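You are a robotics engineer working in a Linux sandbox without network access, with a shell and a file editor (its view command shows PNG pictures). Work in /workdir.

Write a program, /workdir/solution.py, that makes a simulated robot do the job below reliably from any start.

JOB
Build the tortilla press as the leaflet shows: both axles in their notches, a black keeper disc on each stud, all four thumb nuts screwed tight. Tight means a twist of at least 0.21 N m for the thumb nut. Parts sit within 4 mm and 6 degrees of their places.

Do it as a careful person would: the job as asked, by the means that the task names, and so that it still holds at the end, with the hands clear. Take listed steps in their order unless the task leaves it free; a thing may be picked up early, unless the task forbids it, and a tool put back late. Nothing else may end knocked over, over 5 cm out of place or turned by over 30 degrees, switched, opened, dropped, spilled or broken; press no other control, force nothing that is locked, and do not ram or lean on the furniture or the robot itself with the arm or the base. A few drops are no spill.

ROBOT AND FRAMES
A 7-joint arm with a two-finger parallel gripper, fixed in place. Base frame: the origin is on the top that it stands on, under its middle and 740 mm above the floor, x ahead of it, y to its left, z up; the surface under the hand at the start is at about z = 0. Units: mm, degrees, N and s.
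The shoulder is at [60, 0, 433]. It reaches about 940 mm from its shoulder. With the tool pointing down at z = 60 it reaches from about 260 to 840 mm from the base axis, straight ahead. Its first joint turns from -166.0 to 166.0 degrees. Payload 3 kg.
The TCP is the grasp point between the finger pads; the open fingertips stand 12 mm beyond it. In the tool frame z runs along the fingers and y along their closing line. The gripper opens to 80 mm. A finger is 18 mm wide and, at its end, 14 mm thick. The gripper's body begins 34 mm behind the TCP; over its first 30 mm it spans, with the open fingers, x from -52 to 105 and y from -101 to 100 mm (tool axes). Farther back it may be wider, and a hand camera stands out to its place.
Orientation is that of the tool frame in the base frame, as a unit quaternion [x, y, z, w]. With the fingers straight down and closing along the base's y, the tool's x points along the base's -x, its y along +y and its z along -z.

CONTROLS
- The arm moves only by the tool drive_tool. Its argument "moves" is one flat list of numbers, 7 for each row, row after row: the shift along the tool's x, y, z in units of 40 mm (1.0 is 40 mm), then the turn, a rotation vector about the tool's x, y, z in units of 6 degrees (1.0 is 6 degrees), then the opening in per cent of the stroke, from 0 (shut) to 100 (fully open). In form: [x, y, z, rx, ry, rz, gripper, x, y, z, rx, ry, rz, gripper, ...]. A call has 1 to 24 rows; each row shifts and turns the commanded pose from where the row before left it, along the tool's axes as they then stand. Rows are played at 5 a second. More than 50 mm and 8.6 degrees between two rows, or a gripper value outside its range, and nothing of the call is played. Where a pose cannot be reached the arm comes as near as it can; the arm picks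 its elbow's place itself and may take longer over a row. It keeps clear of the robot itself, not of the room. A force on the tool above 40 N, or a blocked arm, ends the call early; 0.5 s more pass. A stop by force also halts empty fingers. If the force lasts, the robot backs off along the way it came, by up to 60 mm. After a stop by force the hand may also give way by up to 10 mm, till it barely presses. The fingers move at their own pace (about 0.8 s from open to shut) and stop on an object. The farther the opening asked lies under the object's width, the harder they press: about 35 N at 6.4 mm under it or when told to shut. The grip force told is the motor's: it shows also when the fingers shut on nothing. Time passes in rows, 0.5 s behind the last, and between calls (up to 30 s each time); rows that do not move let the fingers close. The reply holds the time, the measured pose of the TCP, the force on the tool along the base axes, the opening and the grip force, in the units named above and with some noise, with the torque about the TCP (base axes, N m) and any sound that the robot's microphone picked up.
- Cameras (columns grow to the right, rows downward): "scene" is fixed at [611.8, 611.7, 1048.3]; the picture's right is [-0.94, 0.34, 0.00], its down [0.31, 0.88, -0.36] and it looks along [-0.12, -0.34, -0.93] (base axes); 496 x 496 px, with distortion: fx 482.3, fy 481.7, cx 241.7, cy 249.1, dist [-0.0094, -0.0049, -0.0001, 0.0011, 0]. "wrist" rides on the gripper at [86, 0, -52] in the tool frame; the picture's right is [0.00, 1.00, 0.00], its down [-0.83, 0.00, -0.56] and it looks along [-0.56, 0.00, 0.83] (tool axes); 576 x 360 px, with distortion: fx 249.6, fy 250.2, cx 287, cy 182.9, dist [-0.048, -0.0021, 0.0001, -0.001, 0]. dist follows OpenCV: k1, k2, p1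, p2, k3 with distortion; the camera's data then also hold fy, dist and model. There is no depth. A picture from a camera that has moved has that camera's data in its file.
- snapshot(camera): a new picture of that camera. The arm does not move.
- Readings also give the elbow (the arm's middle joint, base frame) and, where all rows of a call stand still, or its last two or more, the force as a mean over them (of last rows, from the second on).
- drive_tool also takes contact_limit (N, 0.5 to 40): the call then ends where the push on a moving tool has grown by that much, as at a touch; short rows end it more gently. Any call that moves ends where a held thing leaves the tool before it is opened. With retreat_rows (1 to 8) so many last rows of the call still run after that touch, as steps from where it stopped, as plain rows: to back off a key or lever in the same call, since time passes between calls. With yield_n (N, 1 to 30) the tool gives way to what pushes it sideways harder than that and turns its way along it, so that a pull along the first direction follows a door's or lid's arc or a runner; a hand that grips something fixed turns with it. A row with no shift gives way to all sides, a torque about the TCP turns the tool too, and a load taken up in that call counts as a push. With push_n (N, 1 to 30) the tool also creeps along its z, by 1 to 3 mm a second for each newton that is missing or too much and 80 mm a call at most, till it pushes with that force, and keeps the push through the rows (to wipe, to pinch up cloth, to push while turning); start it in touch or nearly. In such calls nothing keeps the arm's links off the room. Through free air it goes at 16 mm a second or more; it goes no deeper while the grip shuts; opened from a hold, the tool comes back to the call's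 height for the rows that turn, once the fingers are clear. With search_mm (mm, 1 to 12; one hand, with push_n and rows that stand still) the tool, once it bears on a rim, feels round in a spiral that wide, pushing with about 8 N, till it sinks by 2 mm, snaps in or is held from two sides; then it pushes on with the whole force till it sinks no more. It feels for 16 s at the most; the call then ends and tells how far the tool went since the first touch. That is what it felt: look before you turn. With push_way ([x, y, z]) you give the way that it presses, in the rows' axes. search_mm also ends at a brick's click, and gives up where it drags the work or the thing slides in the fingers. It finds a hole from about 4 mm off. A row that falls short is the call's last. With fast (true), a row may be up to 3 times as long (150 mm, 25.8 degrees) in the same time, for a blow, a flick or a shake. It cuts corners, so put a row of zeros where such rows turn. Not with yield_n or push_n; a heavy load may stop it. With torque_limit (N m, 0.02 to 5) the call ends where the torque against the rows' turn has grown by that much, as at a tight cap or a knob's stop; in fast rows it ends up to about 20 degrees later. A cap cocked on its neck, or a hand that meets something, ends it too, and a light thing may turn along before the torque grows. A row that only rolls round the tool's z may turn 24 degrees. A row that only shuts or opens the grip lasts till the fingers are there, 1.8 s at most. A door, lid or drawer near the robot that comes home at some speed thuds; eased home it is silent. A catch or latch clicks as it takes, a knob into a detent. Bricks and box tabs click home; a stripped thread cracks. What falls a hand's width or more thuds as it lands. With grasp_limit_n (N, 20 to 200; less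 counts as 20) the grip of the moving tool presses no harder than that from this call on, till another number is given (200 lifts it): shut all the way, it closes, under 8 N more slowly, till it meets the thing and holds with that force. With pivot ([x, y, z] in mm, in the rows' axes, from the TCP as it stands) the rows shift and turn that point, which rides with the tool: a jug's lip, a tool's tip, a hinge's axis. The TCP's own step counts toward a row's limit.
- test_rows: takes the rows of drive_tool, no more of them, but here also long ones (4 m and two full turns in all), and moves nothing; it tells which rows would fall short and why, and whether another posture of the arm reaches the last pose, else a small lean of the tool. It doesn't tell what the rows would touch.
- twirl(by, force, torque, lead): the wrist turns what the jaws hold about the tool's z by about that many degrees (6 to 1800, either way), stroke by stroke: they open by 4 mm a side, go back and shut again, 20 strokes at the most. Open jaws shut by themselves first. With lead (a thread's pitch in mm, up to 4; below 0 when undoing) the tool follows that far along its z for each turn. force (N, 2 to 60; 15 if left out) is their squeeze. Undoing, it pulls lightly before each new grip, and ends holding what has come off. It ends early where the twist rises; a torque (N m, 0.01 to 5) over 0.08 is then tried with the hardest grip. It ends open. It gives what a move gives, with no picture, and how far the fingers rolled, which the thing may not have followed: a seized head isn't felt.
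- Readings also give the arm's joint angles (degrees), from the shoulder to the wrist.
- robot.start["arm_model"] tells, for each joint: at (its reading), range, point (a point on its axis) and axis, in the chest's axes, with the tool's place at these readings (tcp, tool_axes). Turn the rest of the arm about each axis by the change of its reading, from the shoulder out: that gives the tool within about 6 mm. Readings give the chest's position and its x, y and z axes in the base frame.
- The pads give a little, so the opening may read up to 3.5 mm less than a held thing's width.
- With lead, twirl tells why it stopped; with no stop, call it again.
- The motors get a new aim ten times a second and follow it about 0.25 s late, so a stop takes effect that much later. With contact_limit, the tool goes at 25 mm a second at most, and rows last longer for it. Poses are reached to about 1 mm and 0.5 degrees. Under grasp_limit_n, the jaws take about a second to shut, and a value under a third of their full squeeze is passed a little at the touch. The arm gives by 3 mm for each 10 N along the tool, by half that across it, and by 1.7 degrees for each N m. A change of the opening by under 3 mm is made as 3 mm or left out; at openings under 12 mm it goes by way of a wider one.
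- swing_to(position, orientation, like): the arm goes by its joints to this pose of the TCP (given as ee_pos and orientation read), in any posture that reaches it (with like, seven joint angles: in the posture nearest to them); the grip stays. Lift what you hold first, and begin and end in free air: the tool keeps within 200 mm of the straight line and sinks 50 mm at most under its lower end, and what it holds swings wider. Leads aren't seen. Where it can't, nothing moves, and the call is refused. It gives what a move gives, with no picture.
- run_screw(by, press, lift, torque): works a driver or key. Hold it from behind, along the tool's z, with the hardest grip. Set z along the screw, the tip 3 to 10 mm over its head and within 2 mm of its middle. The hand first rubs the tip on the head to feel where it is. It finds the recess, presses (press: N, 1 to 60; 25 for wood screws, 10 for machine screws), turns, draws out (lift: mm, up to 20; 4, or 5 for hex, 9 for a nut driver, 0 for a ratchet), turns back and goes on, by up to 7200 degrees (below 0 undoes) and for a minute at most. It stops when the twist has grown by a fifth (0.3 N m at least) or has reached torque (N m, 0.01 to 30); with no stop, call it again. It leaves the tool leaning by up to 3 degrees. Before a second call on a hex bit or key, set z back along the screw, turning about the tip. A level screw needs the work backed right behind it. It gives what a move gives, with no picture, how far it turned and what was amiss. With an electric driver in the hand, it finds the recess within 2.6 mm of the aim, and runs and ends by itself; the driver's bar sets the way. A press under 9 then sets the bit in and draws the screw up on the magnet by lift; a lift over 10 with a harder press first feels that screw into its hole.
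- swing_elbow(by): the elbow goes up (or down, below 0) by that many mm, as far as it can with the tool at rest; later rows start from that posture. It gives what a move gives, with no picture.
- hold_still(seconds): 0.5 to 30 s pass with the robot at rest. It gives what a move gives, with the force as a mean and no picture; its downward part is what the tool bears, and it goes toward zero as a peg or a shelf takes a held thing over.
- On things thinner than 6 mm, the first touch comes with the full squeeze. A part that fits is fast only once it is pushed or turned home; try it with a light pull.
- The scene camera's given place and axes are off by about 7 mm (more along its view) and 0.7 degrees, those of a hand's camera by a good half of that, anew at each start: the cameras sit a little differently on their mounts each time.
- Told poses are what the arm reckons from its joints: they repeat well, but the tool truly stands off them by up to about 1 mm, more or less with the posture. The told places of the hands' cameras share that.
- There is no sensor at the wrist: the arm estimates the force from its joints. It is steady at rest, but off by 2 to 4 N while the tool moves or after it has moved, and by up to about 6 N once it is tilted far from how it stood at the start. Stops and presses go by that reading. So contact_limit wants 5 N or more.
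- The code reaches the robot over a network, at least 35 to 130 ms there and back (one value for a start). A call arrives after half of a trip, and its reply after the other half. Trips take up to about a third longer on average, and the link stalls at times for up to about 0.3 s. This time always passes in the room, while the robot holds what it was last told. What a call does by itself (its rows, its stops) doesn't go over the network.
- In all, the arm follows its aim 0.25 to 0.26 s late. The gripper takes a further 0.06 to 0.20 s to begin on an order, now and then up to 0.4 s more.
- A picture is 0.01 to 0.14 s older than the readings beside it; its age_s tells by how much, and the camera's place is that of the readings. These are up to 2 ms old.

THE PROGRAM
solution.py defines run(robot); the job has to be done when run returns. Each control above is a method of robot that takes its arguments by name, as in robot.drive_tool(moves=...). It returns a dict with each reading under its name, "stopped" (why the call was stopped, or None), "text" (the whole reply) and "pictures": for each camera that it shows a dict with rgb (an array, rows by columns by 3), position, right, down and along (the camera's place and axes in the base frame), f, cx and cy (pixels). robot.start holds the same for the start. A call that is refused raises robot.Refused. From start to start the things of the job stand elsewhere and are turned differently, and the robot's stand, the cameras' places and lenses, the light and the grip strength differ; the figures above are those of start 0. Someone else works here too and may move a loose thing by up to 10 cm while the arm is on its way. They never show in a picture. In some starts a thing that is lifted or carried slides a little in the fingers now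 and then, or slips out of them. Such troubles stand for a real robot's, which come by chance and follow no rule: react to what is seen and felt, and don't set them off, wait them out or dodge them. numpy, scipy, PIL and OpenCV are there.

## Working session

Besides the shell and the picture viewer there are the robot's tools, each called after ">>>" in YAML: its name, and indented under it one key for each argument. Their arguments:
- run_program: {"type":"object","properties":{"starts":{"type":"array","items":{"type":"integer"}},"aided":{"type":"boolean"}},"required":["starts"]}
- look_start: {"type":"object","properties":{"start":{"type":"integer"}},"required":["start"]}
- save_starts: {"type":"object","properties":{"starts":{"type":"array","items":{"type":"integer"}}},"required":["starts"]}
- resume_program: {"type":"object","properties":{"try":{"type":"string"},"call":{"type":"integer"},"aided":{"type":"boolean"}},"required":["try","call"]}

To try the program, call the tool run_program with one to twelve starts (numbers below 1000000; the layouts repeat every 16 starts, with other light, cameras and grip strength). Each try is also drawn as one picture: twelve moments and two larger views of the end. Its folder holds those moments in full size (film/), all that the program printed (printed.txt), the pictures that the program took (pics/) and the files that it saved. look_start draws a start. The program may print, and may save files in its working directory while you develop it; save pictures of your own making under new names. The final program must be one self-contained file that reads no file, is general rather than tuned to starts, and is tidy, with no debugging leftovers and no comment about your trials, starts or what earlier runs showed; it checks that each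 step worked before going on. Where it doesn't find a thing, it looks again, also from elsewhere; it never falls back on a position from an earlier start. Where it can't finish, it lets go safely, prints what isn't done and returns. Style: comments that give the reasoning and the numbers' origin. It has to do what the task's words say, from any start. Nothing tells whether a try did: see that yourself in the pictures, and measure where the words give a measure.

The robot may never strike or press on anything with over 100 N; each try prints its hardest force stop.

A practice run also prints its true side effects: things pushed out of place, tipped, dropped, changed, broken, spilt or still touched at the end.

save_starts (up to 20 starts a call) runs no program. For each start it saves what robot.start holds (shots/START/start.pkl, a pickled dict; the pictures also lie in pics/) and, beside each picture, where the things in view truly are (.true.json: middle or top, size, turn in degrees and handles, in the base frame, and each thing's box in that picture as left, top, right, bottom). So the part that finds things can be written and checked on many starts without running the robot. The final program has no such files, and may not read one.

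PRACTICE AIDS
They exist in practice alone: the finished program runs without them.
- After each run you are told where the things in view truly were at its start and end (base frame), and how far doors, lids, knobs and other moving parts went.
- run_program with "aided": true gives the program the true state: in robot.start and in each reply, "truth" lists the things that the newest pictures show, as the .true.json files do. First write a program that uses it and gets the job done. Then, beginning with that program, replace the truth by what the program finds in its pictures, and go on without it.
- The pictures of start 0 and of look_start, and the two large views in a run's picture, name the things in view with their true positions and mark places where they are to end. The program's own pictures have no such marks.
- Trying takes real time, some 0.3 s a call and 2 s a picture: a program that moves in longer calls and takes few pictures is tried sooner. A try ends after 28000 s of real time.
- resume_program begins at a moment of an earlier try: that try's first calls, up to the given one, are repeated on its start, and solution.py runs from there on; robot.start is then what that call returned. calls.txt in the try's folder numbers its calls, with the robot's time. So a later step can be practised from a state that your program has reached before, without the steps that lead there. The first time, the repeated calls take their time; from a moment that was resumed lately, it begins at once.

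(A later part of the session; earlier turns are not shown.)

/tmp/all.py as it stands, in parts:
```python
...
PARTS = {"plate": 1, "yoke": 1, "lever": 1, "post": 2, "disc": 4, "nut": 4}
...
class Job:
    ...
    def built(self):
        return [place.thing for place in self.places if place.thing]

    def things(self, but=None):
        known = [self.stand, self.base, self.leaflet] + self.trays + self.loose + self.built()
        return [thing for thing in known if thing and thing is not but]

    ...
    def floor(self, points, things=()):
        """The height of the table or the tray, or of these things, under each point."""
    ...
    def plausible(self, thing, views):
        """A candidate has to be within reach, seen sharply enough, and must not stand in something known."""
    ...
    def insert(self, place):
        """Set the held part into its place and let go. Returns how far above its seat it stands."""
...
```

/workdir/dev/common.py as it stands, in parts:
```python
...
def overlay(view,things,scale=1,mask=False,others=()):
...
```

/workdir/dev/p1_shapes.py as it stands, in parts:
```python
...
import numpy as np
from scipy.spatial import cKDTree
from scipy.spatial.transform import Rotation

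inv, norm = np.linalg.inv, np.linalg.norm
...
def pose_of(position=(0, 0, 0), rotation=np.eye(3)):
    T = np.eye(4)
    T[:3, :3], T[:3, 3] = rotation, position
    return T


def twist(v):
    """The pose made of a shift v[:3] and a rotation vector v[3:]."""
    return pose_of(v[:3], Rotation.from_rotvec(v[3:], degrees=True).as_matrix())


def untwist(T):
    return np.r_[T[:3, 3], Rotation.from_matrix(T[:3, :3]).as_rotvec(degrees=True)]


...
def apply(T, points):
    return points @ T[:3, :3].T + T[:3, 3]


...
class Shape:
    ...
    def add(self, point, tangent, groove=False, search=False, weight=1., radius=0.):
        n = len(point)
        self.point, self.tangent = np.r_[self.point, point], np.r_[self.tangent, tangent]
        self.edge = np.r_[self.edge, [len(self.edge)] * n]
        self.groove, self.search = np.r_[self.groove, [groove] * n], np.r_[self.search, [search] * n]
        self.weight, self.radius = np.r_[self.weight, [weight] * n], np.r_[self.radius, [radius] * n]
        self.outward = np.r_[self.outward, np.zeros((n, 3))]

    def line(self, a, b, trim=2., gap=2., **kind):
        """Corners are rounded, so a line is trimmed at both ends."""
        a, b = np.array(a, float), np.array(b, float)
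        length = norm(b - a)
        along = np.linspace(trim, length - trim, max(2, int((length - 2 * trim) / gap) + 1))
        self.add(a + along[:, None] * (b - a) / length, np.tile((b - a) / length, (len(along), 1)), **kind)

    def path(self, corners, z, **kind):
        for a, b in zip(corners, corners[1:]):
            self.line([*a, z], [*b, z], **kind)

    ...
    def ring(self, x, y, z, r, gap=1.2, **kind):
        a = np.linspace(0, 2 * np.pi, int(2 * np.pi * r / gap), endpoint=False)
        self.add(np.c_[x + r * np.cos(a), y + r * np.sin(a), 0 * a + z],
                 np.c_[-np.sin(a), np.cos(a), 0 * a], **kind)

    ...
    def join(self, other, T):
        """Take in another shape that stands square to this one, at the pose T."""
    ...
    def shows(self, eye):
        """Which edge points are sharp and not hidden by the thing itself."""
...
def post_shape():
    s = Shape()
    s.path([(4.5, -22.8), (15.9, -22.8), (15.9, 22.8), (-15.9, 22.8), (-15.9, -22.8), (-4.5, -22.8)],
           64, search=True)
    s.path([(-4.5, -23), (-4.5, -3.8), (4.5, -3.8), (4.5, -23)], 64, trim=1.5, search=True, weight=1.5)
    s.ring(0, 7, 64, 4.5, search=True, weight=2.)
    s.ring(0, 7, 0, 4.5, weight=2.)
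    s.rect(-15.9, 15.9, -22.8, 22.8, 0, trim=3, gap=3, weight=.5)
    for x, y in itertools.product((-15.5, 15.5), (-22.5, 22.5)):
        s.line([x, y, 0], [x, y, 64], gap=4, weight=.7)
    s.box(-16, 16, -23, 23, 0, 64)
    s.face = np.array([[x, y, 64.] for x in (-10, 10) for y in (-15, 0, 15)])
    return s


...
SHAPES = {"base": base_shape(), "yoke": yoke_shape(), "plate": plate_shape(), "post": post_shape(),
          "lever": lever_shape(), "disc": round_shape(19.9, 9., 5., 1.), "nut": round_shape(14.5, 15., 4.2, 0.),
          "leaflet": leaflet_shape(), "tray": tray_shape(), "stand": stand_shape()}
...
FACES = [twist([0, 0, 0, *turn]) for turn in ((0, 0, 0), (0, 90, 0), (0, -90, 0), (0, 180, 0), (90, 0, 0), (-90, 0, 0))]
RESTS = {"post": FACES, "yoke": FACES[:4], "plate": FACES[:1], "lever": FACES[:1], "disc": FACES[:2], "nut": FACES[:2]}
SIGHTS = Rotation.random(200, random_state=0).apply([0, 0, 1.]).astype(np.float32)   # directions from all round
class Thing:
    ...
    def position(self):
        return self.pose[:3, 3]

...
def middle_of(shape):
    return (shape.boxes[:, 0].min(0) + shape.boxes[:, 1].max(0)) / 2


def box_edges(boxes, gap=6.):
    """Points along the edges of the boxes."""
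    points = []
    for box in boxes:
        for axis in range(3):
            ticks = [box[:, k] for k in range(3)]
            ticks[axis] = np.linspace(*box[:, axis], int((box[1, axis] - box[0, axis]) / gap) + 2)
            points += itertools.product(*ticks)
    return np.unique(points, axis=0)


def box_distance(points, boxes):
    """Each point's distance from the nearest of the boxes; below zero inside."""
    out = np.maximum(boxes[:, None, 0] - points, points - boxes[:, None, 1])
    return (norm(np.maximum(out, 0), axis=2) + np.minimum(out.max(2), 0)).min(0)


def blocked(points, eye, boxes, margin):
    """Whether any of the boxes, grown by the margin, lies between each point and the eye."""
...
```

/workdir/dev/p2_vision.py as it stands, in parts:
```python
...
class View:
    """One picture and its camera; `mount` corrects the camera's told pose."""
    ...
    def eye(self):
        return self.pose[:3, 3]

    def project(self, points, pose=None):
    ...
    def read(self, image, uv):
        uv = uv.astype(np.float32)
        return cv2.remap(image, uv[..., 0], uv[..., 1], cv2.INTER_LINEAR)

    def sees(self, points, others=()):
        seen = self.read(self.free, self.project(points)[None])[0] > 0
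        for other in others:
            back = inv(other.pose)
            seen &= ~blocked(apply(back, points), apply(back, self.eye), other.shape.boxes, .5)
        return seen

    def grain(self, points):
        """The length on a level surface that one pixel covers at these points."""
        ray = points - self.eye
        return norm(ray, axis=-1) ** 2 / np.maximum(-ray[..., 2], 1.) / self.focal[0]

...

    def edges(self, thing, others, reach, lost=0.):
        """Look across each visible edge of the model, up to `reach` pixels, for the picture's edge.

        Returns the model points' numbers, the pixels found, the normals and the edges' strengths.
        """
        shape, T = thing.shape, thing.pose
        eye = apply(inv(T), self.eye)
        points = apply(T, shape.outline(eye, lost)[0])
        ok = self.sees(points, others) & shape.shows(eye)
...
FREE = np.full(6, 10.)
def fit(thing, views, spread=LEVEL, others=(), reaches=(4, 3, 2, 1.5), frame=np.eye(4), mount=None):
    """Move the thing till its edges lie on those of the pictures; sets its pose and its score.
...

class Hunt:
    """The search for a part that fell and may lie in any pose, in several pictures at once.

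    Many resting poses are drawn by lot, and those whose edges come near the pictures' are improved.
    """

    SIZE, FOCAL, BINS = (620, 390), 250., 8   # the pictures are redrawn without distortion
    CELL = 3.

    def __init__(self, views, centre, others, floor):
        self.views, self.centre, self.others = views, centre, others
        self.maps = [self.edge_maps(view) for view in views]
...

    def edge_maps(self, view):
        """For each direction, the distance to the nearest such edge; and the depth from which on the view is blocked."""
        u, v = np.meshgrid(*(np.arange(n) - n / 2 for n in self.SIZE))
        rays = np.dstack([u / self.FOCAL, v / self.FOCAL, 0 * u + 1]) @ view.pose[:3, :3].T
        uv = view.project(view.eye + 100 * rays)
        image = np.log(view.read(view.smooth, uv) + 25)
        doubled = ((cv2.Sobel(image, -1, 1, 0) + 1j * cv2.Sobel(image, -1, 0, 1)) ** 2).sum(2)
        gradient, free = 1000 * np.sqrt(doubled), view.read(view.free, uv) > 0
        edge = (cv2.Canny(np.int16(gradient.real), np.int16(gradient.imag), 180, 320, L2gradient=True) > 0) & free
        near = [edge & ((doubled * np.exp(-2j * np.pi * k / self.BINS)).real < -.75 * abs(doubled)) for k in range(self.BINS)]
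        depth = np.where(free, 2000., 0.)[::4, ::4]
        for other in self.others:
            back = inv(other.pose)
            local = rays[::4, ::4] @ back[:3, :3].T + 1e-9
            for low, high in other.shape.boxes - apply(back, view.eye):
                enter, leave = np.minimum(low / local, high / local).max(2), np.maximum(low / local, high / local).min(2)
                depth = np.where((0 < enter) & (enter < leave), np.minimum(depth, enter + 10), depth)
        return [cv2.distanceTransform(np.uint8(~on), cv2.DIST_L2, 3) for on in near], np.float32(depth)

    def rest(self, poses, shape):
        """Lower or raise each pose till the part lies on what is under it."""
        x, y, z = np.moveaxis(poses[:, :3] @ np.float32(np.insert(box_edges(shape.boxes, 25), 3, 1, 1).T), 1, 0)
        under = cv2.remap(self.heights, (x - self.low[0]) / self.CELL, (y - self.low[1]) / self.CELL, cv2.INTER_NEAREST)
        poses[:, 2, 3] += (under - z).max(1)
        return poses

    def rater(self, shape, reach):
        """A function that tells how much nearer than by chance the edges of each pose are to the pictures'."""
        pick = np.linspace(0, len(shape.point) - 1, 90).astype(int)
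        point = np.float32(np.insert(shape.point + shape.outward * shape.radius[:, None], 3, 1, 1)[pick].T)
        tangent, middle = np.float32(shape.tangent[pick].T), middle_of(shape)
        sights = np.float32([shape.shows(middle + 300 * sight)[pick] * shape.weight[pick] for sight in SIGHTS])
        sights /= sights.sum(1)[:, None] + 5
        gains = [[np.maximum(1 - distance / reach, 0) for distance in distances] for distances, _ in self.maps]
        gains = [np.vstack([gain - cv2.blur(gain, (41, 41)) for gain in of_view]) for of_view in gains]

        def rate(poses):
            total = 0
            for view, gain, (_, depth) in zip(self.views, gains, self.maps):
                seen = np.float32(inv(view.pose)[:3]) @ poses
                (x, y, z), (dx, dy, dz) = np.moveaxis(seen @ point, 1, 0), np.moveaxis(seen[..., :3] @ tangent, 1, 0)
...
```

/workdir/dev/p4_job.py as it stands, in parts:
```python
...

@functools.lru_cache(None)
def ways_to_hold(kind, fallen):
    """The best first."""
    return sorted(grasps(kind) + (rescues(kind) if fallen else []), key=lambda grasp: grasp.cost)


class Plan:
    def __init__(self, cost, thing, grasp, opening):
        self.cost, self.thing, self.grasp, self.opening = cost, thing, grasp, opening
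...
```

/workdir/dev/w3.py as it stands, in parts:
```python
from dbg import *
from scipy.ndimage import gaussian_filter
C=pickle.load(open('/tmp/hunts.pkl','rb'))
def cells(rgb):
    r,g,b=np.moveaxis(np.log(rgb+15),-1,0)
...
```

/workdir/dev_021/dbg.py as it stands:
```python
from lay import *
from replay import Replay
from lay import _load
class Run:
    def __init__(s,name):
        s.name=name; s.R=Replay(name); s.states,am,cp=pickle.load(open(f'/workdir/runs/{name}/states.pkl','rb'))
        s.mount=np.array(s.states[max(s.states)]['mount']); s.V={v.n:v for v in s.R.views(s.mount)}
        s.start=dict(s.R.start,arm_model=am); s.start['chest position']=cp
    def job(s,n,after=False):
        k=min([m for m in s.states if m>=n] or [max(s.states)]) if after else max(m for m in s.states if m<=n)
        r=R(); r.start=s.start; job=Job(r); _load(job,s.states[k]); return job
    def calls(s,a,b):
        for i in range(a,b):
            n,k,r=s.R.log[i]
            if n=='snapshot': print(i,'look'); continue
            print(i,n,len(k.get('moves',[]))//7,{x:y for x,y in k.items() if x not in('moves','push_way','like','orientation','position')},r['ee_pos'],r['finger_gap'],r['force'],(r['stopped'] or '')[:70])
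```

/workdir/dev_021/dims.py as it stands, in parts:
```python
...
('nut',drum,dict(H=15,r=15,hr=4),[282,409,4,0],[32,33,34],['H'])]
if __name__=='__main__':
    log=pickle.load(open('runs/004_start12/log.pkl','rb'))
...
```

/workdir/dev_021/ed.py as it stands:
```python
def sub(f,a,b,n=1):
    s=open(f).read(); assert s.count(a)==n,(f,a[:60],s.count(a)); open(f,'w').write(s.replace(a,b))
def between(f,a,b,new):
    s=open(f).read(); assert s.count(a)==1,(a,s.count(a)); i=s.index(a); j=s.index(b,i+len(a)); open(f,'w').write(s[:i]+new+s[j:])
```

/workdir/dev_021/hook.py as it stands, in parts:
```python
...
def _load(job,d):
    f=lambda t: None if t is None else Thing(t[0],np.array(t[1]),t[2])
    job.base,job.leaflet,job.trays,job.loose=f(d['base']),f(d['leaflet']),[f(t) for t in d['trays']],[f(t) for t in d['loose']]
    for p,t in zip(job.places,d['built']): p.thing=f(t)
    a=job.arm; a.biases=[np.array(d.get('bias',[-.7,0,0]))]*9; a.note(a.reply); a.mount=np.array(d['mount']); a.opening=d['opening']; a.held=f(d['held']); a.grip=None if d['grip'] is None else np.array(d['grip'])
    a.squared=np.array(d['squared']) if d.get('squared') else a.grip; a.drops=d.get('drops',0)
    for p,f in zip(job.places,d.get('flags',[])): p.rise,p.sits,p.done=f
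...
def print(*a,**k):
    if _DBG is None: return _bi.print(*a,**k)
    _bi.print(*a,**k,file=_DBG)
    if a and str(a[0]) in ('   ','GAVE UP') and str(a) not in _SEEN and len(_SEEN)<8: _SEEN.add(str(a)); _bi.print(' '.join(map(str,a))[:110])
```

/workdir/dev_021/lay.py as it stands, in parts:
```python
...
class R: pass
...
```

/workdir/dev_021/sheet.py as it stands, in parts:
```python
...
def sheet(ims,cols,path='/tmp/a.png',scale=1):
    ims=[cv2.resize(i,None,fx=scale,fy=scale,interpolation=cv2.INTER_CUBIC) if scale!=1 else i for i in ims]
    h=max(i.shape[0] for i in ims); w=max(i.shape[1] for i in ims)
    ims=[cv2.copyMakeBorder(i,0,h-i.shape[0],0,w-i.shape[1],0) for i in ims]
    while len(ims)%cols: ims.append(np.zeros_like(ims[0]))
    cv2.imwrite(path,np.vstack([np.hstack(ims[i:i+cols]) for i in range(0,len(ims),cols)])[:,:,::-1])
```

View /tmp/a.png

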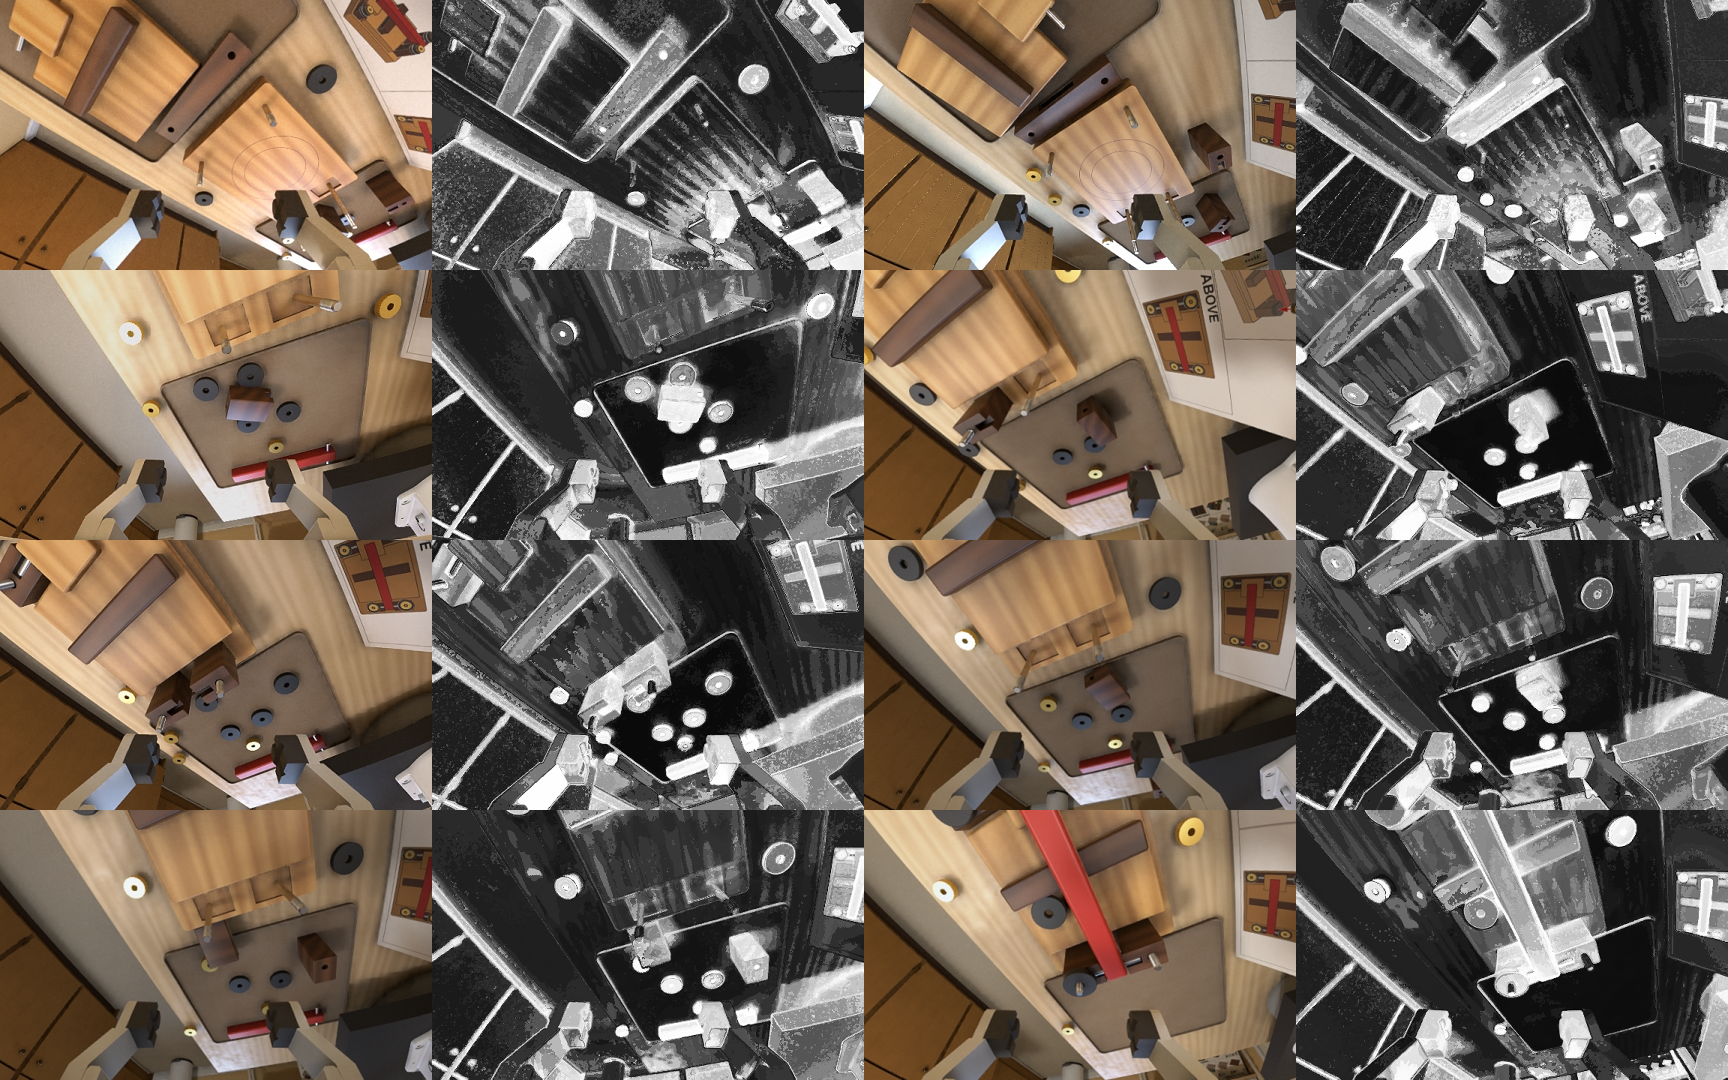

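```bash
cd /workdir/dev; cp -r /workdir/dev /workdir/dev_024; python - <<'E'
from ed import *
sub('p1_shapes.py','from scipy.spatial import cKDTree\n','from scipy.ndimage import gaussian_filter\nfrom scipy.spatial import cKDTree\n')
sub('p1_shapes.py','''    s.ring(0, 7, 64, 4.5, search=True, weight=2.)
''','''    for a, b in (((-4.5, 64), (-4.5, 55)), ((-4.5, 55), (4.5, 55)), ((4.5, 55), (4.5, 64))):   # the notch from the side
        s.line([a[0], -22.8, a[1]], [b[0], -22.8, b[1]], trim=1.5, weight=1.5)
    s.ring(0, 7, 64, 4.5, search=True, weight=2.)
''')
sub('p1_shapes.py','''RESTS = {"post": FACES, "yoke": FACES[:4], "plate": FACES[:1],''','''RESTS = {"post": FACES, "yoke": FACES, "plate": FACES[:1],''')
sub('p1_shapes.py','''def box_edges(boxes, gap=6.):''','''@functools.lru_cache(None)
def inside_of(shape, count):
    """Points strewn through a part, a little way in from its faces."""
    points = np.random.default_rng(0).uniform(shape.boxes[:, 0].min(0), shape.boxes[:, 1].max(0), (20 * count, 3))
    return points[box_distance(points, shape.boxes) < -1.5][:count]


def box_edges(boxes, gap=6.):''')
sub('p2_vision.py','''    def edges(self, thing, others, reach, lost=0.):''','''    def colours(self, thing, others=()):
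        """Samples from all over the thing's image."""
        points = apply(thing.pose, inside_of(thing.shape, 200))
        return self.read(self.smooth, self.project(points)[None])[0][self.sees(points, others)]

    def edges(self, thing, others, reach, lost=0.):''')
between('p2_vision.py','''\n\n\nclass Hunt:''','''    def edge_maps(self, view):''','''\n\ndef colour_cells(rgb):
    """Hue and brightness, as indices into a histogram."""
    r, g, b = np.moveaxis(np.log(rgb + 15), -1, 0)
    return tuple(np.clip(v, 0, 47).astype(int) for v in ((r - g) * 28 + 12, (g - b) * 28 + 12, (g - 2.7) * 12))


def histogram(colours, blur):
    counts = np.zeros((48, 48, 48))
    np.add.at(counts, colour_cells(np.vstack(colours)), 1)
    return gaussian_filter(counts / counts.sum(), blur)


class Hunt:
    """The search for a part that fell and may lie in any pose, in several pictures at once.

    Many resting poses are drawn by lot. Those whose edges come near the pictures', with the
    part's colour between them, are improved.
    """

    SIZE, FOCAL, BINS = (620, 390), 250., 8   # the pictures are redrawn without distortion
    CELL = 3.

    def __init__(self, kind, palette, views, centre, others, floor):
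        self.kind, self.shape = kind, SHAPES[kind]
        self.views, self.centre, self.others = views, centre, others
        # Shade and glare give colours that the part has not shown before, so rare ones count as well.
        own, common = histogram(palette, (1, 1, 3)) + 2e-4, histogram([view.smooth[view.free > 0] for view in views], (.7, .7, 1))
        self.likely = np.float32(own / (own + 2 * common))
        self.maps = [self.edge_maps(view) for view in views]
        self.low = np.float32(centre[:2] - 330)
        x, y = np.meshgrid(*(np.arange(a, a + 660, self.CELL) for a in self.low))
        heights = floor(np.c_[x.ravel(), y.ravel(), np.zeros(x.size)]).reshape(x.shape).astype(np.float32)
        self.heights = cv2.erode(heights, np.ones((5, 5), np.uint8))   # a guess may be a little inside its prop

''')
s=open('p2_vision.py').read()
i=s.index('    def edge_maps(self, view):')
s=s[:i]+'''    def edge_maps(self, view):
        """For each direction, the distance to the nearest such edge; how well the colour fits the
        part; and the depth from which on the view is blocked."""
        u, v = np.meshgrid(*(np.arange(n) - n / 2 for n in self.SIZE))
        rays = np.dstack([u / self.FOCAL, v / self.FOCAL, 0 * u + 1]) @ view.pose[:3, :3].T
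        uv = view.project(view.eye + 100 * rays)
        rgb, free = view.read(view.smooth, uv), view.read(view.free, uv) > 0
        image = np.log(rgb + 25)
        doubled = ((cv2.Sobel(image, -1, 1, 0) + 1j * cv2.Sobel(image, -1, 0, 1)) ** 2).sum(2)
        gradient = 1000 * np.sqrt(doubled)
        edge = (cv2.Canny(np.int16(gradient.real), np.int16(gradient.imag), 180, 320, L2gradient=True) > 0) & free
        near = [edge & ((doubled * np.exp(-2j * np.pi * k / self.BINS)).real < -.75 * abs(doubled)) for k in range(self.BINS)]
        depth = np.where(free, 2000., 0.)[::4, ::4]
        for other in self.others:
            back = inv(other.pose)
            local = rays[::4, ::4] @ back[:3, :3].T + 1e-9
            for low, high in other.shape.boxes - apply(back, view.eye):
                enter, leave = np.minimum(low / local, high / local).max(2), np.maximum(low / local, high / local).min(2)
                depth = np.where((0 < enter) & (enter < leave), np.minimum(depth, enter + 10), depth)
        distances = [cv2.distanceTransform(np.uint8(~on), cv2.DIST_L2, 3) for on in near]
        return distances, self.likely[colour_cells(rgb)], np.float32(depth)

    def rest(self, poses):
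        """Lower or raise each pose till the part lies on what is under it."""
        x, y, z = np.moveaxis(poses[:, :3] @ np.float32(np.insert(box_edges(self.shape.boxes, 25), 3, 1, 1).T), 1, 0)
        under = cv2.remap(self.heights, (x - self.low[0]) / self.CELL, (y - self.low[1]) / self.CELL, cv2.INTER_NEAREST)
        poses[:, 2, 3] += (under - z).max(1)
        return poses

    def rater(self, reach):
        """A function that tells how much better than by chance each pose matches the pictures."""
        shape, count = self.shape, 90
        pick = np.linspace(0, len(shape.point) - 1, count).astype(int)
        point = np.r_[(shape.point + shape.outward * shape.radius[:, None])[pick], inside_of(shape, 20)]
        point, tangent, middle = np.float32(np.insert(point, 3, 1, 1).T), np.float32(shape.tangent[pick].T), middle_of(shape)
        sights = np.float32([shape.shows(middle + 300 * sight)[pick] * shape.weight[pick] for sight in SIGHTS])
        sights /= sights.sum(1)[:, None] + 5
        gains = [[np.maximum(1 - distance / reach, 0) for distance in maps[0]] for maps in self.maps]
        gains = [np.vstack([gain - cv2.blur(gain, (41, 41)) for gain in of_view]) for of_view in gains]

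        def rate(poses):
            total = 0
            for view, gain, (_, likely, depth) in zip(self.views, gains, self.maps):
                seen = np.float32(inv(view.pose)[:3]) @ poses
                (x, y, z), (dx, dy, dz) = np.moveaxis(seen @ point, 1, 0), np.moveaxis(seen[..., :3] @ tangent, 1, 0)
                x, y = x / np.maximum(z, 20), y / np.maximum(z, 20)
                u, v = x * self.FOCAL + self.SIZE[0] / 2, y * self.FOCAL + self.SIZE[1] / 2
                free = (z > 20) & (z < cv2.remap(depth, u / 4, v / 4, cv2.INTER_NEAREST))
                way = cv2.phase(dx - x[:, :count] * dz, dy - y[:, :count] * dz)
                way = np.floor(way * np.float32(self.BINS / np.pi) + .5) % self.BINS
                near = cv2.remap(gain, u[:, :count], v[:, :count] + way * self.SIZE[1], cv2.INTER_NEAREST)
                sight = -np.einsum("ni,nij->nj", seen @ np.float32([*middle, 1]), seen[..., :3])
                total += (near * free[:, :count] * sights[(sight @ SIGHTS.T).argmax(1)]).sum(1)
                colour = cv2.remap(likely, u[:, count:], v[:, count:], cv2.INTER_NEAREST)
                total += ((np.minimum(colour, .6) - .4) * free[:, count:]).mean(1) / 2
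            return total
        return lambda poses: np.concatenate([rate(poses[k:k + 2000]) for k in range(0, len(poses), 2000)])

    def guesses(self, random, count=300000, span=160):
        middle, size = middle_of(self.shape), norm(np.ptp(self.shape.point, axis=0)) / 3

        def resting(turns, places):
            poses = np.tile(np.eye(4, dtype=np.float32), (len(turns), 1, 1))
            poses[:, :3, :3], poses[:, :3, 3] = turns, places - turns @ middle
            return np.concatenate([self.rest(poses[k:k + 5000]) for k in range(0, len(poses), 5000)])

        # It lies on one of its faces, or leans from there over one edge or two.
        angles = random.uniform(-1, 1, (count, 3)) * [45, 45, 180] * (random.random((count, 3)) < [.5, .5, 1])
        turns = Rotation.from_euler("xyz", angles, degrees=True).as_matrix() @ random.choice(RESTS[self.kind], count)[:, :3, :3]
        poses = resting(turns, self.centre + random.uniform(-span, span, (count, 3)))
        for reach, keep, tries in ((12, 3000, 0), (12, 1000, 15), (8, 300, 30), (5, 80, 50), (3, 30, 80)):
            rate = self.rater(reach)
            for step in (reach / 2, reach / 3, reach / 4) if tries else ():
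                change = random.normal(0, step, (2, len(poses), tries, 3)) * (np.arange(tries) > 0)[:, None]
                turns = Rotation.from_rotvec(change[0].reshape(-1, 3) / size).as_matrix() @ poses[:, :3, :3].repeat(tries, 0)
                moved = resting(turns, (poses[:, :3] @ [*middle, 1]).repeat(tries, 0) + change[1].reshape(-1, 3))
                poses = moved[rate(moved).reshape(-1, tries).argmax(1) + np.arange(len(poses)) * tries]
            poses = poses[np.argsort(-rate(poses))[:keep]]
        return [pose_of(pose[:3, 3], Rotation.from_matrix(pose[:3, :3]).as_matrix()) for pose in poses]

    def likeness(self, thing):
        """How well the colours within its outline fit the part, from 0 to 1."""
        colours = np.vstack([view.colours(thing, self.others) for view in self.views])
        return self.likely[colour_cells(colours)].sum() / (len(colours) + 20)

    def find(self, random, seeds=()):
        """Fitted candidates, the best first. The seeds are poses to be tried in any case."""
        middle, found, tried = middle_of(self.shape), [], []
        # Turned over, these parts differ only by a notch, a gap or an axle.
        turns = {"post": 180 * np.eye(4, 3), "yoke": [(0, 0, 0), (0, 180, 0)], "lever": [(0, 0, 0), (0, 0, 180)]}
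        twins = [pose_of(middle) @ twist([0, 0, 0, *turn]) @ pose_of(-middle) for turn in turns.get(self.kind, [(0, 0, 0)])]
        for pose in [*seeds, *self.guesses(random)]:
            if len(tried) == 8 + len(seeds) or any(norm(untwist(inv(other) @ pose)) < 8 for other in tried[len(seeds):]):
                continue
            tried.append(pose)
            for twin in twins:
                thing = Thing(self.kind, pose @ twin)
                fit(thing, self.views, FREE, self.others, (5, 4, 3, 2, 1.5))
                if self.kind in ("disc", "nut", "lever") and thing.pose[2, 2] < 0:
                    thing.pose = thing.pose @ pose_of(middle) @ twist([0, 0, 0, 180, 0, 0]) @ pose_of(-middle)
                thing.like = self.likeness(thing)
                found.append(thing)
        return sorted(found, key=lambda thing: -(thing.score + .5 * min(thing.like, .7)))
'''
open('p2_vision.py','w').write(s)
E
cat > w4.py <<'E'
from dbg import *
C=pickle.load(open('/tmp/hunts.pkl','rb'))
def palette(c):
    f=f'/tmp/pal_{c["name"]}.pkl'
    if not os.path.exists(f):
        U=Run(c['name']); n=min(U.states); job=U.job(n); P={k:[] for k in PARTS}
        for t in job.loose:
            vs=sorted([v for k,v in U.V.items() if k<=n and v.sees(t.position[None])[0]],key=lambda v:v.grain(t.position))[:3]
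            P[t.kind]+=[v.colours(t,job.things(t)) for v in vs]
        pickle.dump(P,open(f,'wb'))
    return pickle.load(open(f,'rb'))
def setup(i):
    c=C[i]; r=R(); r.start=c['start']; job=Job(r); _load(job,c['state']); job.palette=palette(c)
    return c,job,[View(p,c['mount'],g) for p,g in c['pics']]
if __name__=='__main__':
  ims=[]; res={}
  for i in map(int,sys.argv[2:]):
    c,job,views=setup(i); t0=time.time(); props=[job.base]+job.built()+job.loose
    H=Hunt(c['kind'],job.palette[c['kind']],views,c['centre'],job.things(),lambda p:job.floor(p,props))
    F=H.find(job.random); out=[]
    for t in F:
        if not any(norm(apply(t.pose,middle_of(t.shape))-apply(o.pose,middle_of(t.shape)))<8 and norm(t.pose[2,:3]-o.pose[2,:3])<.4 for o in out): out.append(t)
    print(i,c['kind'],'%.0fs'%(time.time()-t0),' | '.join('%s %s s%.2f n%d c%.2f%s'%(apply(t.pose,middle_of(t.shape)).round().astype(int),t.pose[2,:3].round(1),t.score,t.shown,t.like,'' if job.plausible(t,views) else 'X') for t in out[:3]))
    t=out[0]; m=apply(t.pose,middle_of(t.shape)); h=70 if c['kind'] in('yoke','plate','lever') else 40
    for v in views[:2]:
        im=overlay(v,[t],2,others=job.things()); u=v.project(m)*2
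        im=cv2.resize(cv2.getRectSubPix(im,(4*h,4*h),tuple(map(float,u))),(200,200),interpolation=cv2.INTER_AREA); cv2.putText(im,str(i),(3,16),0,.6,(255,255,255),2); ims.append(im)
  sheet(ims,8,sys.argv[1])
E
(python w4.py /tmp/a.png 0 1 3 4 8 9 10 12 14 16 18 19 > /tmp/o1 2>&1 &  python w4.py /tmp/b.png 6 17 20 23 24 25 27 30 31 33 15 32 > /tmp/o2 2>&1; wait); sed 's/  */ /g' /tmp/o1 /tmp/o2
```

```text
Traceback (most recent call last):
 File "/workdir/dev/w4.py", line 18, in <module>
 c,job,views=setup(i); t0=time.time(); props=[job.base]+job.built()+job.loose
 ~~~~~^^^
 File "/workdir/dev/w4.py", line 13, in setup
 c=C[i]; r=R(); r.start=c['start']; job=Job(r); _load(job,c['state']); job.palette=palette(c)
 ^^^^^
NameError: name '_load' is not defined. Did you mean: 'float'?
Traceback (most recent call last):
 File "/workdir/dev/w4.py", line 18, in <module>
 c,job,views=setup(i); t0=time.time(); props=[job.base]+job.built()+job.loose
 ~~~~~^^^
 File "/workdir/dev/w4.py", line 13, in setup
 c=C[i]; r=R(); r.start=c['start']; job=Job(r); _load(job,c['state']); job.palette=palette(c)
 ^^^^^
NameError: name '_load' is not defined. Did you mean: 'float'?
```

```bash
cd /workdir/dev; sed -i '1a from lay import _load' w4.py; export OMP_NUM_THREADS=1 OPENBLAS_NUM_THREADS=1; (python w4.py /tmp/a.png 0 1 3 4 8 9 10 12 14 16 18 19 > /tmp/o1 2>&1 &  python w4.py /tmp/b.png 6 17 20 23 24 25 27 30 31 33 15 32 > /tmp/o2 2>&1; wait); sed 's/  */ /g' /tmp/o1 /tmp/o2; python -c "
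import cv2,numpy as np
cv2.imwrite('/tmp/a.png',np.vstack([cv2.imread('/tmp/a.png'),cv2.imread('/tmp/b.png')]))"
```

```text
0 yoke 7s [703 253 16] [ 0. 0. -1.] s0.81 n469 c0.70 | [703 253 16] [-0. 0. 1.] s0.66 n1044 c0.71
1 yoke 7s [674 383 17] [-0.3 0. -0.9] s0.88 n387 c0.69 | [674 383 17] [ 0.3 -0. -0.9] s0.89 n387 c0.68 | [673 383 17] [ 0.3 -0. 0.9] s0.63 n923 c0.69
3 post 7s [303 308 24] [ 1. -0.2 0. ] s0.63 n427 c0.72 | [302 308 24] [-1. -0.2 0. ] s0.59 n511 c0.73 | [302 308 24] [1. 0.2 0. ] s0.58 n492 c0.73
4 yoke 7s [718 317 17] [ 0. 0. -1.] s0.84 n485 c0.71 | [718 318 17] [ 0. -0. 1.] s0.65 n1072 c0.71
8 post 7s [ 365 -284 38] [ 0.4 -0. -0.9] s0.82 n330 c0.80 | [ 365 -284 38] [-0.4 -0. 0.9] s0.81 n534 c0.80 | [ 365 -284 38] [-0.4 -0. -0.9] s0.61 n327 c0.80
9 post 6s [ 303 -216 27] [ 0. 1. -0.] s0.76 n459 c0.79 | [ 303 -214 26] [ 0. -1. -0.] s0.54 n501 c0.81X
10 lever 6s [ 519 -254 19] [-0. 0. 1.] s0.75 n623 c0.80
12 disc 6s [ 421 -405 60] [-0. -0. 1.] s0.83 n172 c0.84
14 disc 6s [577 226 67] [0.1 0. 1. ] s0.57 n224 c0.78X
16 yoke 7s [762 221 34] [-0.1 -0.2 1. ] s0.90 n1048 c0.81 | [762 221 34] [0.1 0.2 1. ] s0.90 n1048 c0.81 | [762 221 34] [ 0.1 -0.2 -1. ] s0.75 n506 c0.80
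18 post 6s [416 235 64] [0. 0. 1.] s0.77 n459 c0.70 | [416 235 65] [-0. 0. -1.] s0.58 n244 c0.70
19 yoke 6s [743 222 18] [-0.1 -0. -1. ] s0.86 n464 c0.78 | [743 222 18] [-0.1 0. 1. ] s0.61 n1043 c0.78
6 plate 7s [ 387 -490 88] [-0.3 0. 0.9] s0.77 n947 c0.50
17 plate 7s [571 286 89] [-0.3 -0. 0.9] s0.74 n949 c0.47 | [556 286 84] [0.3 0. 0.9] s0.55 n959 c0.44X
20 plate 7s [736 383 57] [0.3 0.2 0.9] s0.83 n930 c0.43
23 yoke 7s [676 352 24] [-1. 0. -0.1] s0.78 n710 c0.70 | [676 352 24] [ 1. -0. -0.1] s0.77 n710 c0.71
24 post 7s [283 300 22] [ 1. -0. -0.1] s0.77 n372 c0.73 | [283 300 22] [-1. -0. 0.1] s0.67 n421 c0.74
25 post 6s [327 381 25] [ 1. -0. 0.3] s0.73 n338 c0.68 | [326 381 26] [ 0.9 0. -0.3] s0.70 n283 c0.69 | [327 381 25] [-1. 0. 0.3] s0.69 n327 c0.70
27 disc 6s [332 285 100] [-0. 0. 1.] s0.58 n224 c0.84X
30 post 6s [501 126 15] [ 1. 0. -0.] s0.74 n471 c0.78 | [501 126 15] [-1. -0. -0.] s0.71 n461 c0.77
31 lever 7s [589 322 72] [ 0. -0.4 0.9] s0.85 n628 c0.57 | [589 322 72] [-0. 0.4 0.9] s0.79 n589 c0.55 | [589 322 72] [0. 0.8 0.5] s0.76 n536 c0.55X
33 nut 6s [308 365 13] [-0.4 -0.1 0.9] s0.80 n196 c0.91 | [308 365 13] [0. 0.4 0.9] s0.79 n198 c0.91 | [308 365 13] [ 0. -0.4 0.9] s0.79 n198 c0.91
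15 disc 6s [373 299 5] [-0. -0. 1.] s0.90 n244 c0.85
32 post 6s [253 271 35] [ 0. -0. 1.] s0.82 n552 c0.82 | [253 271 35] [ 0. -0. -1.] s0.76 n378 c0.81
```

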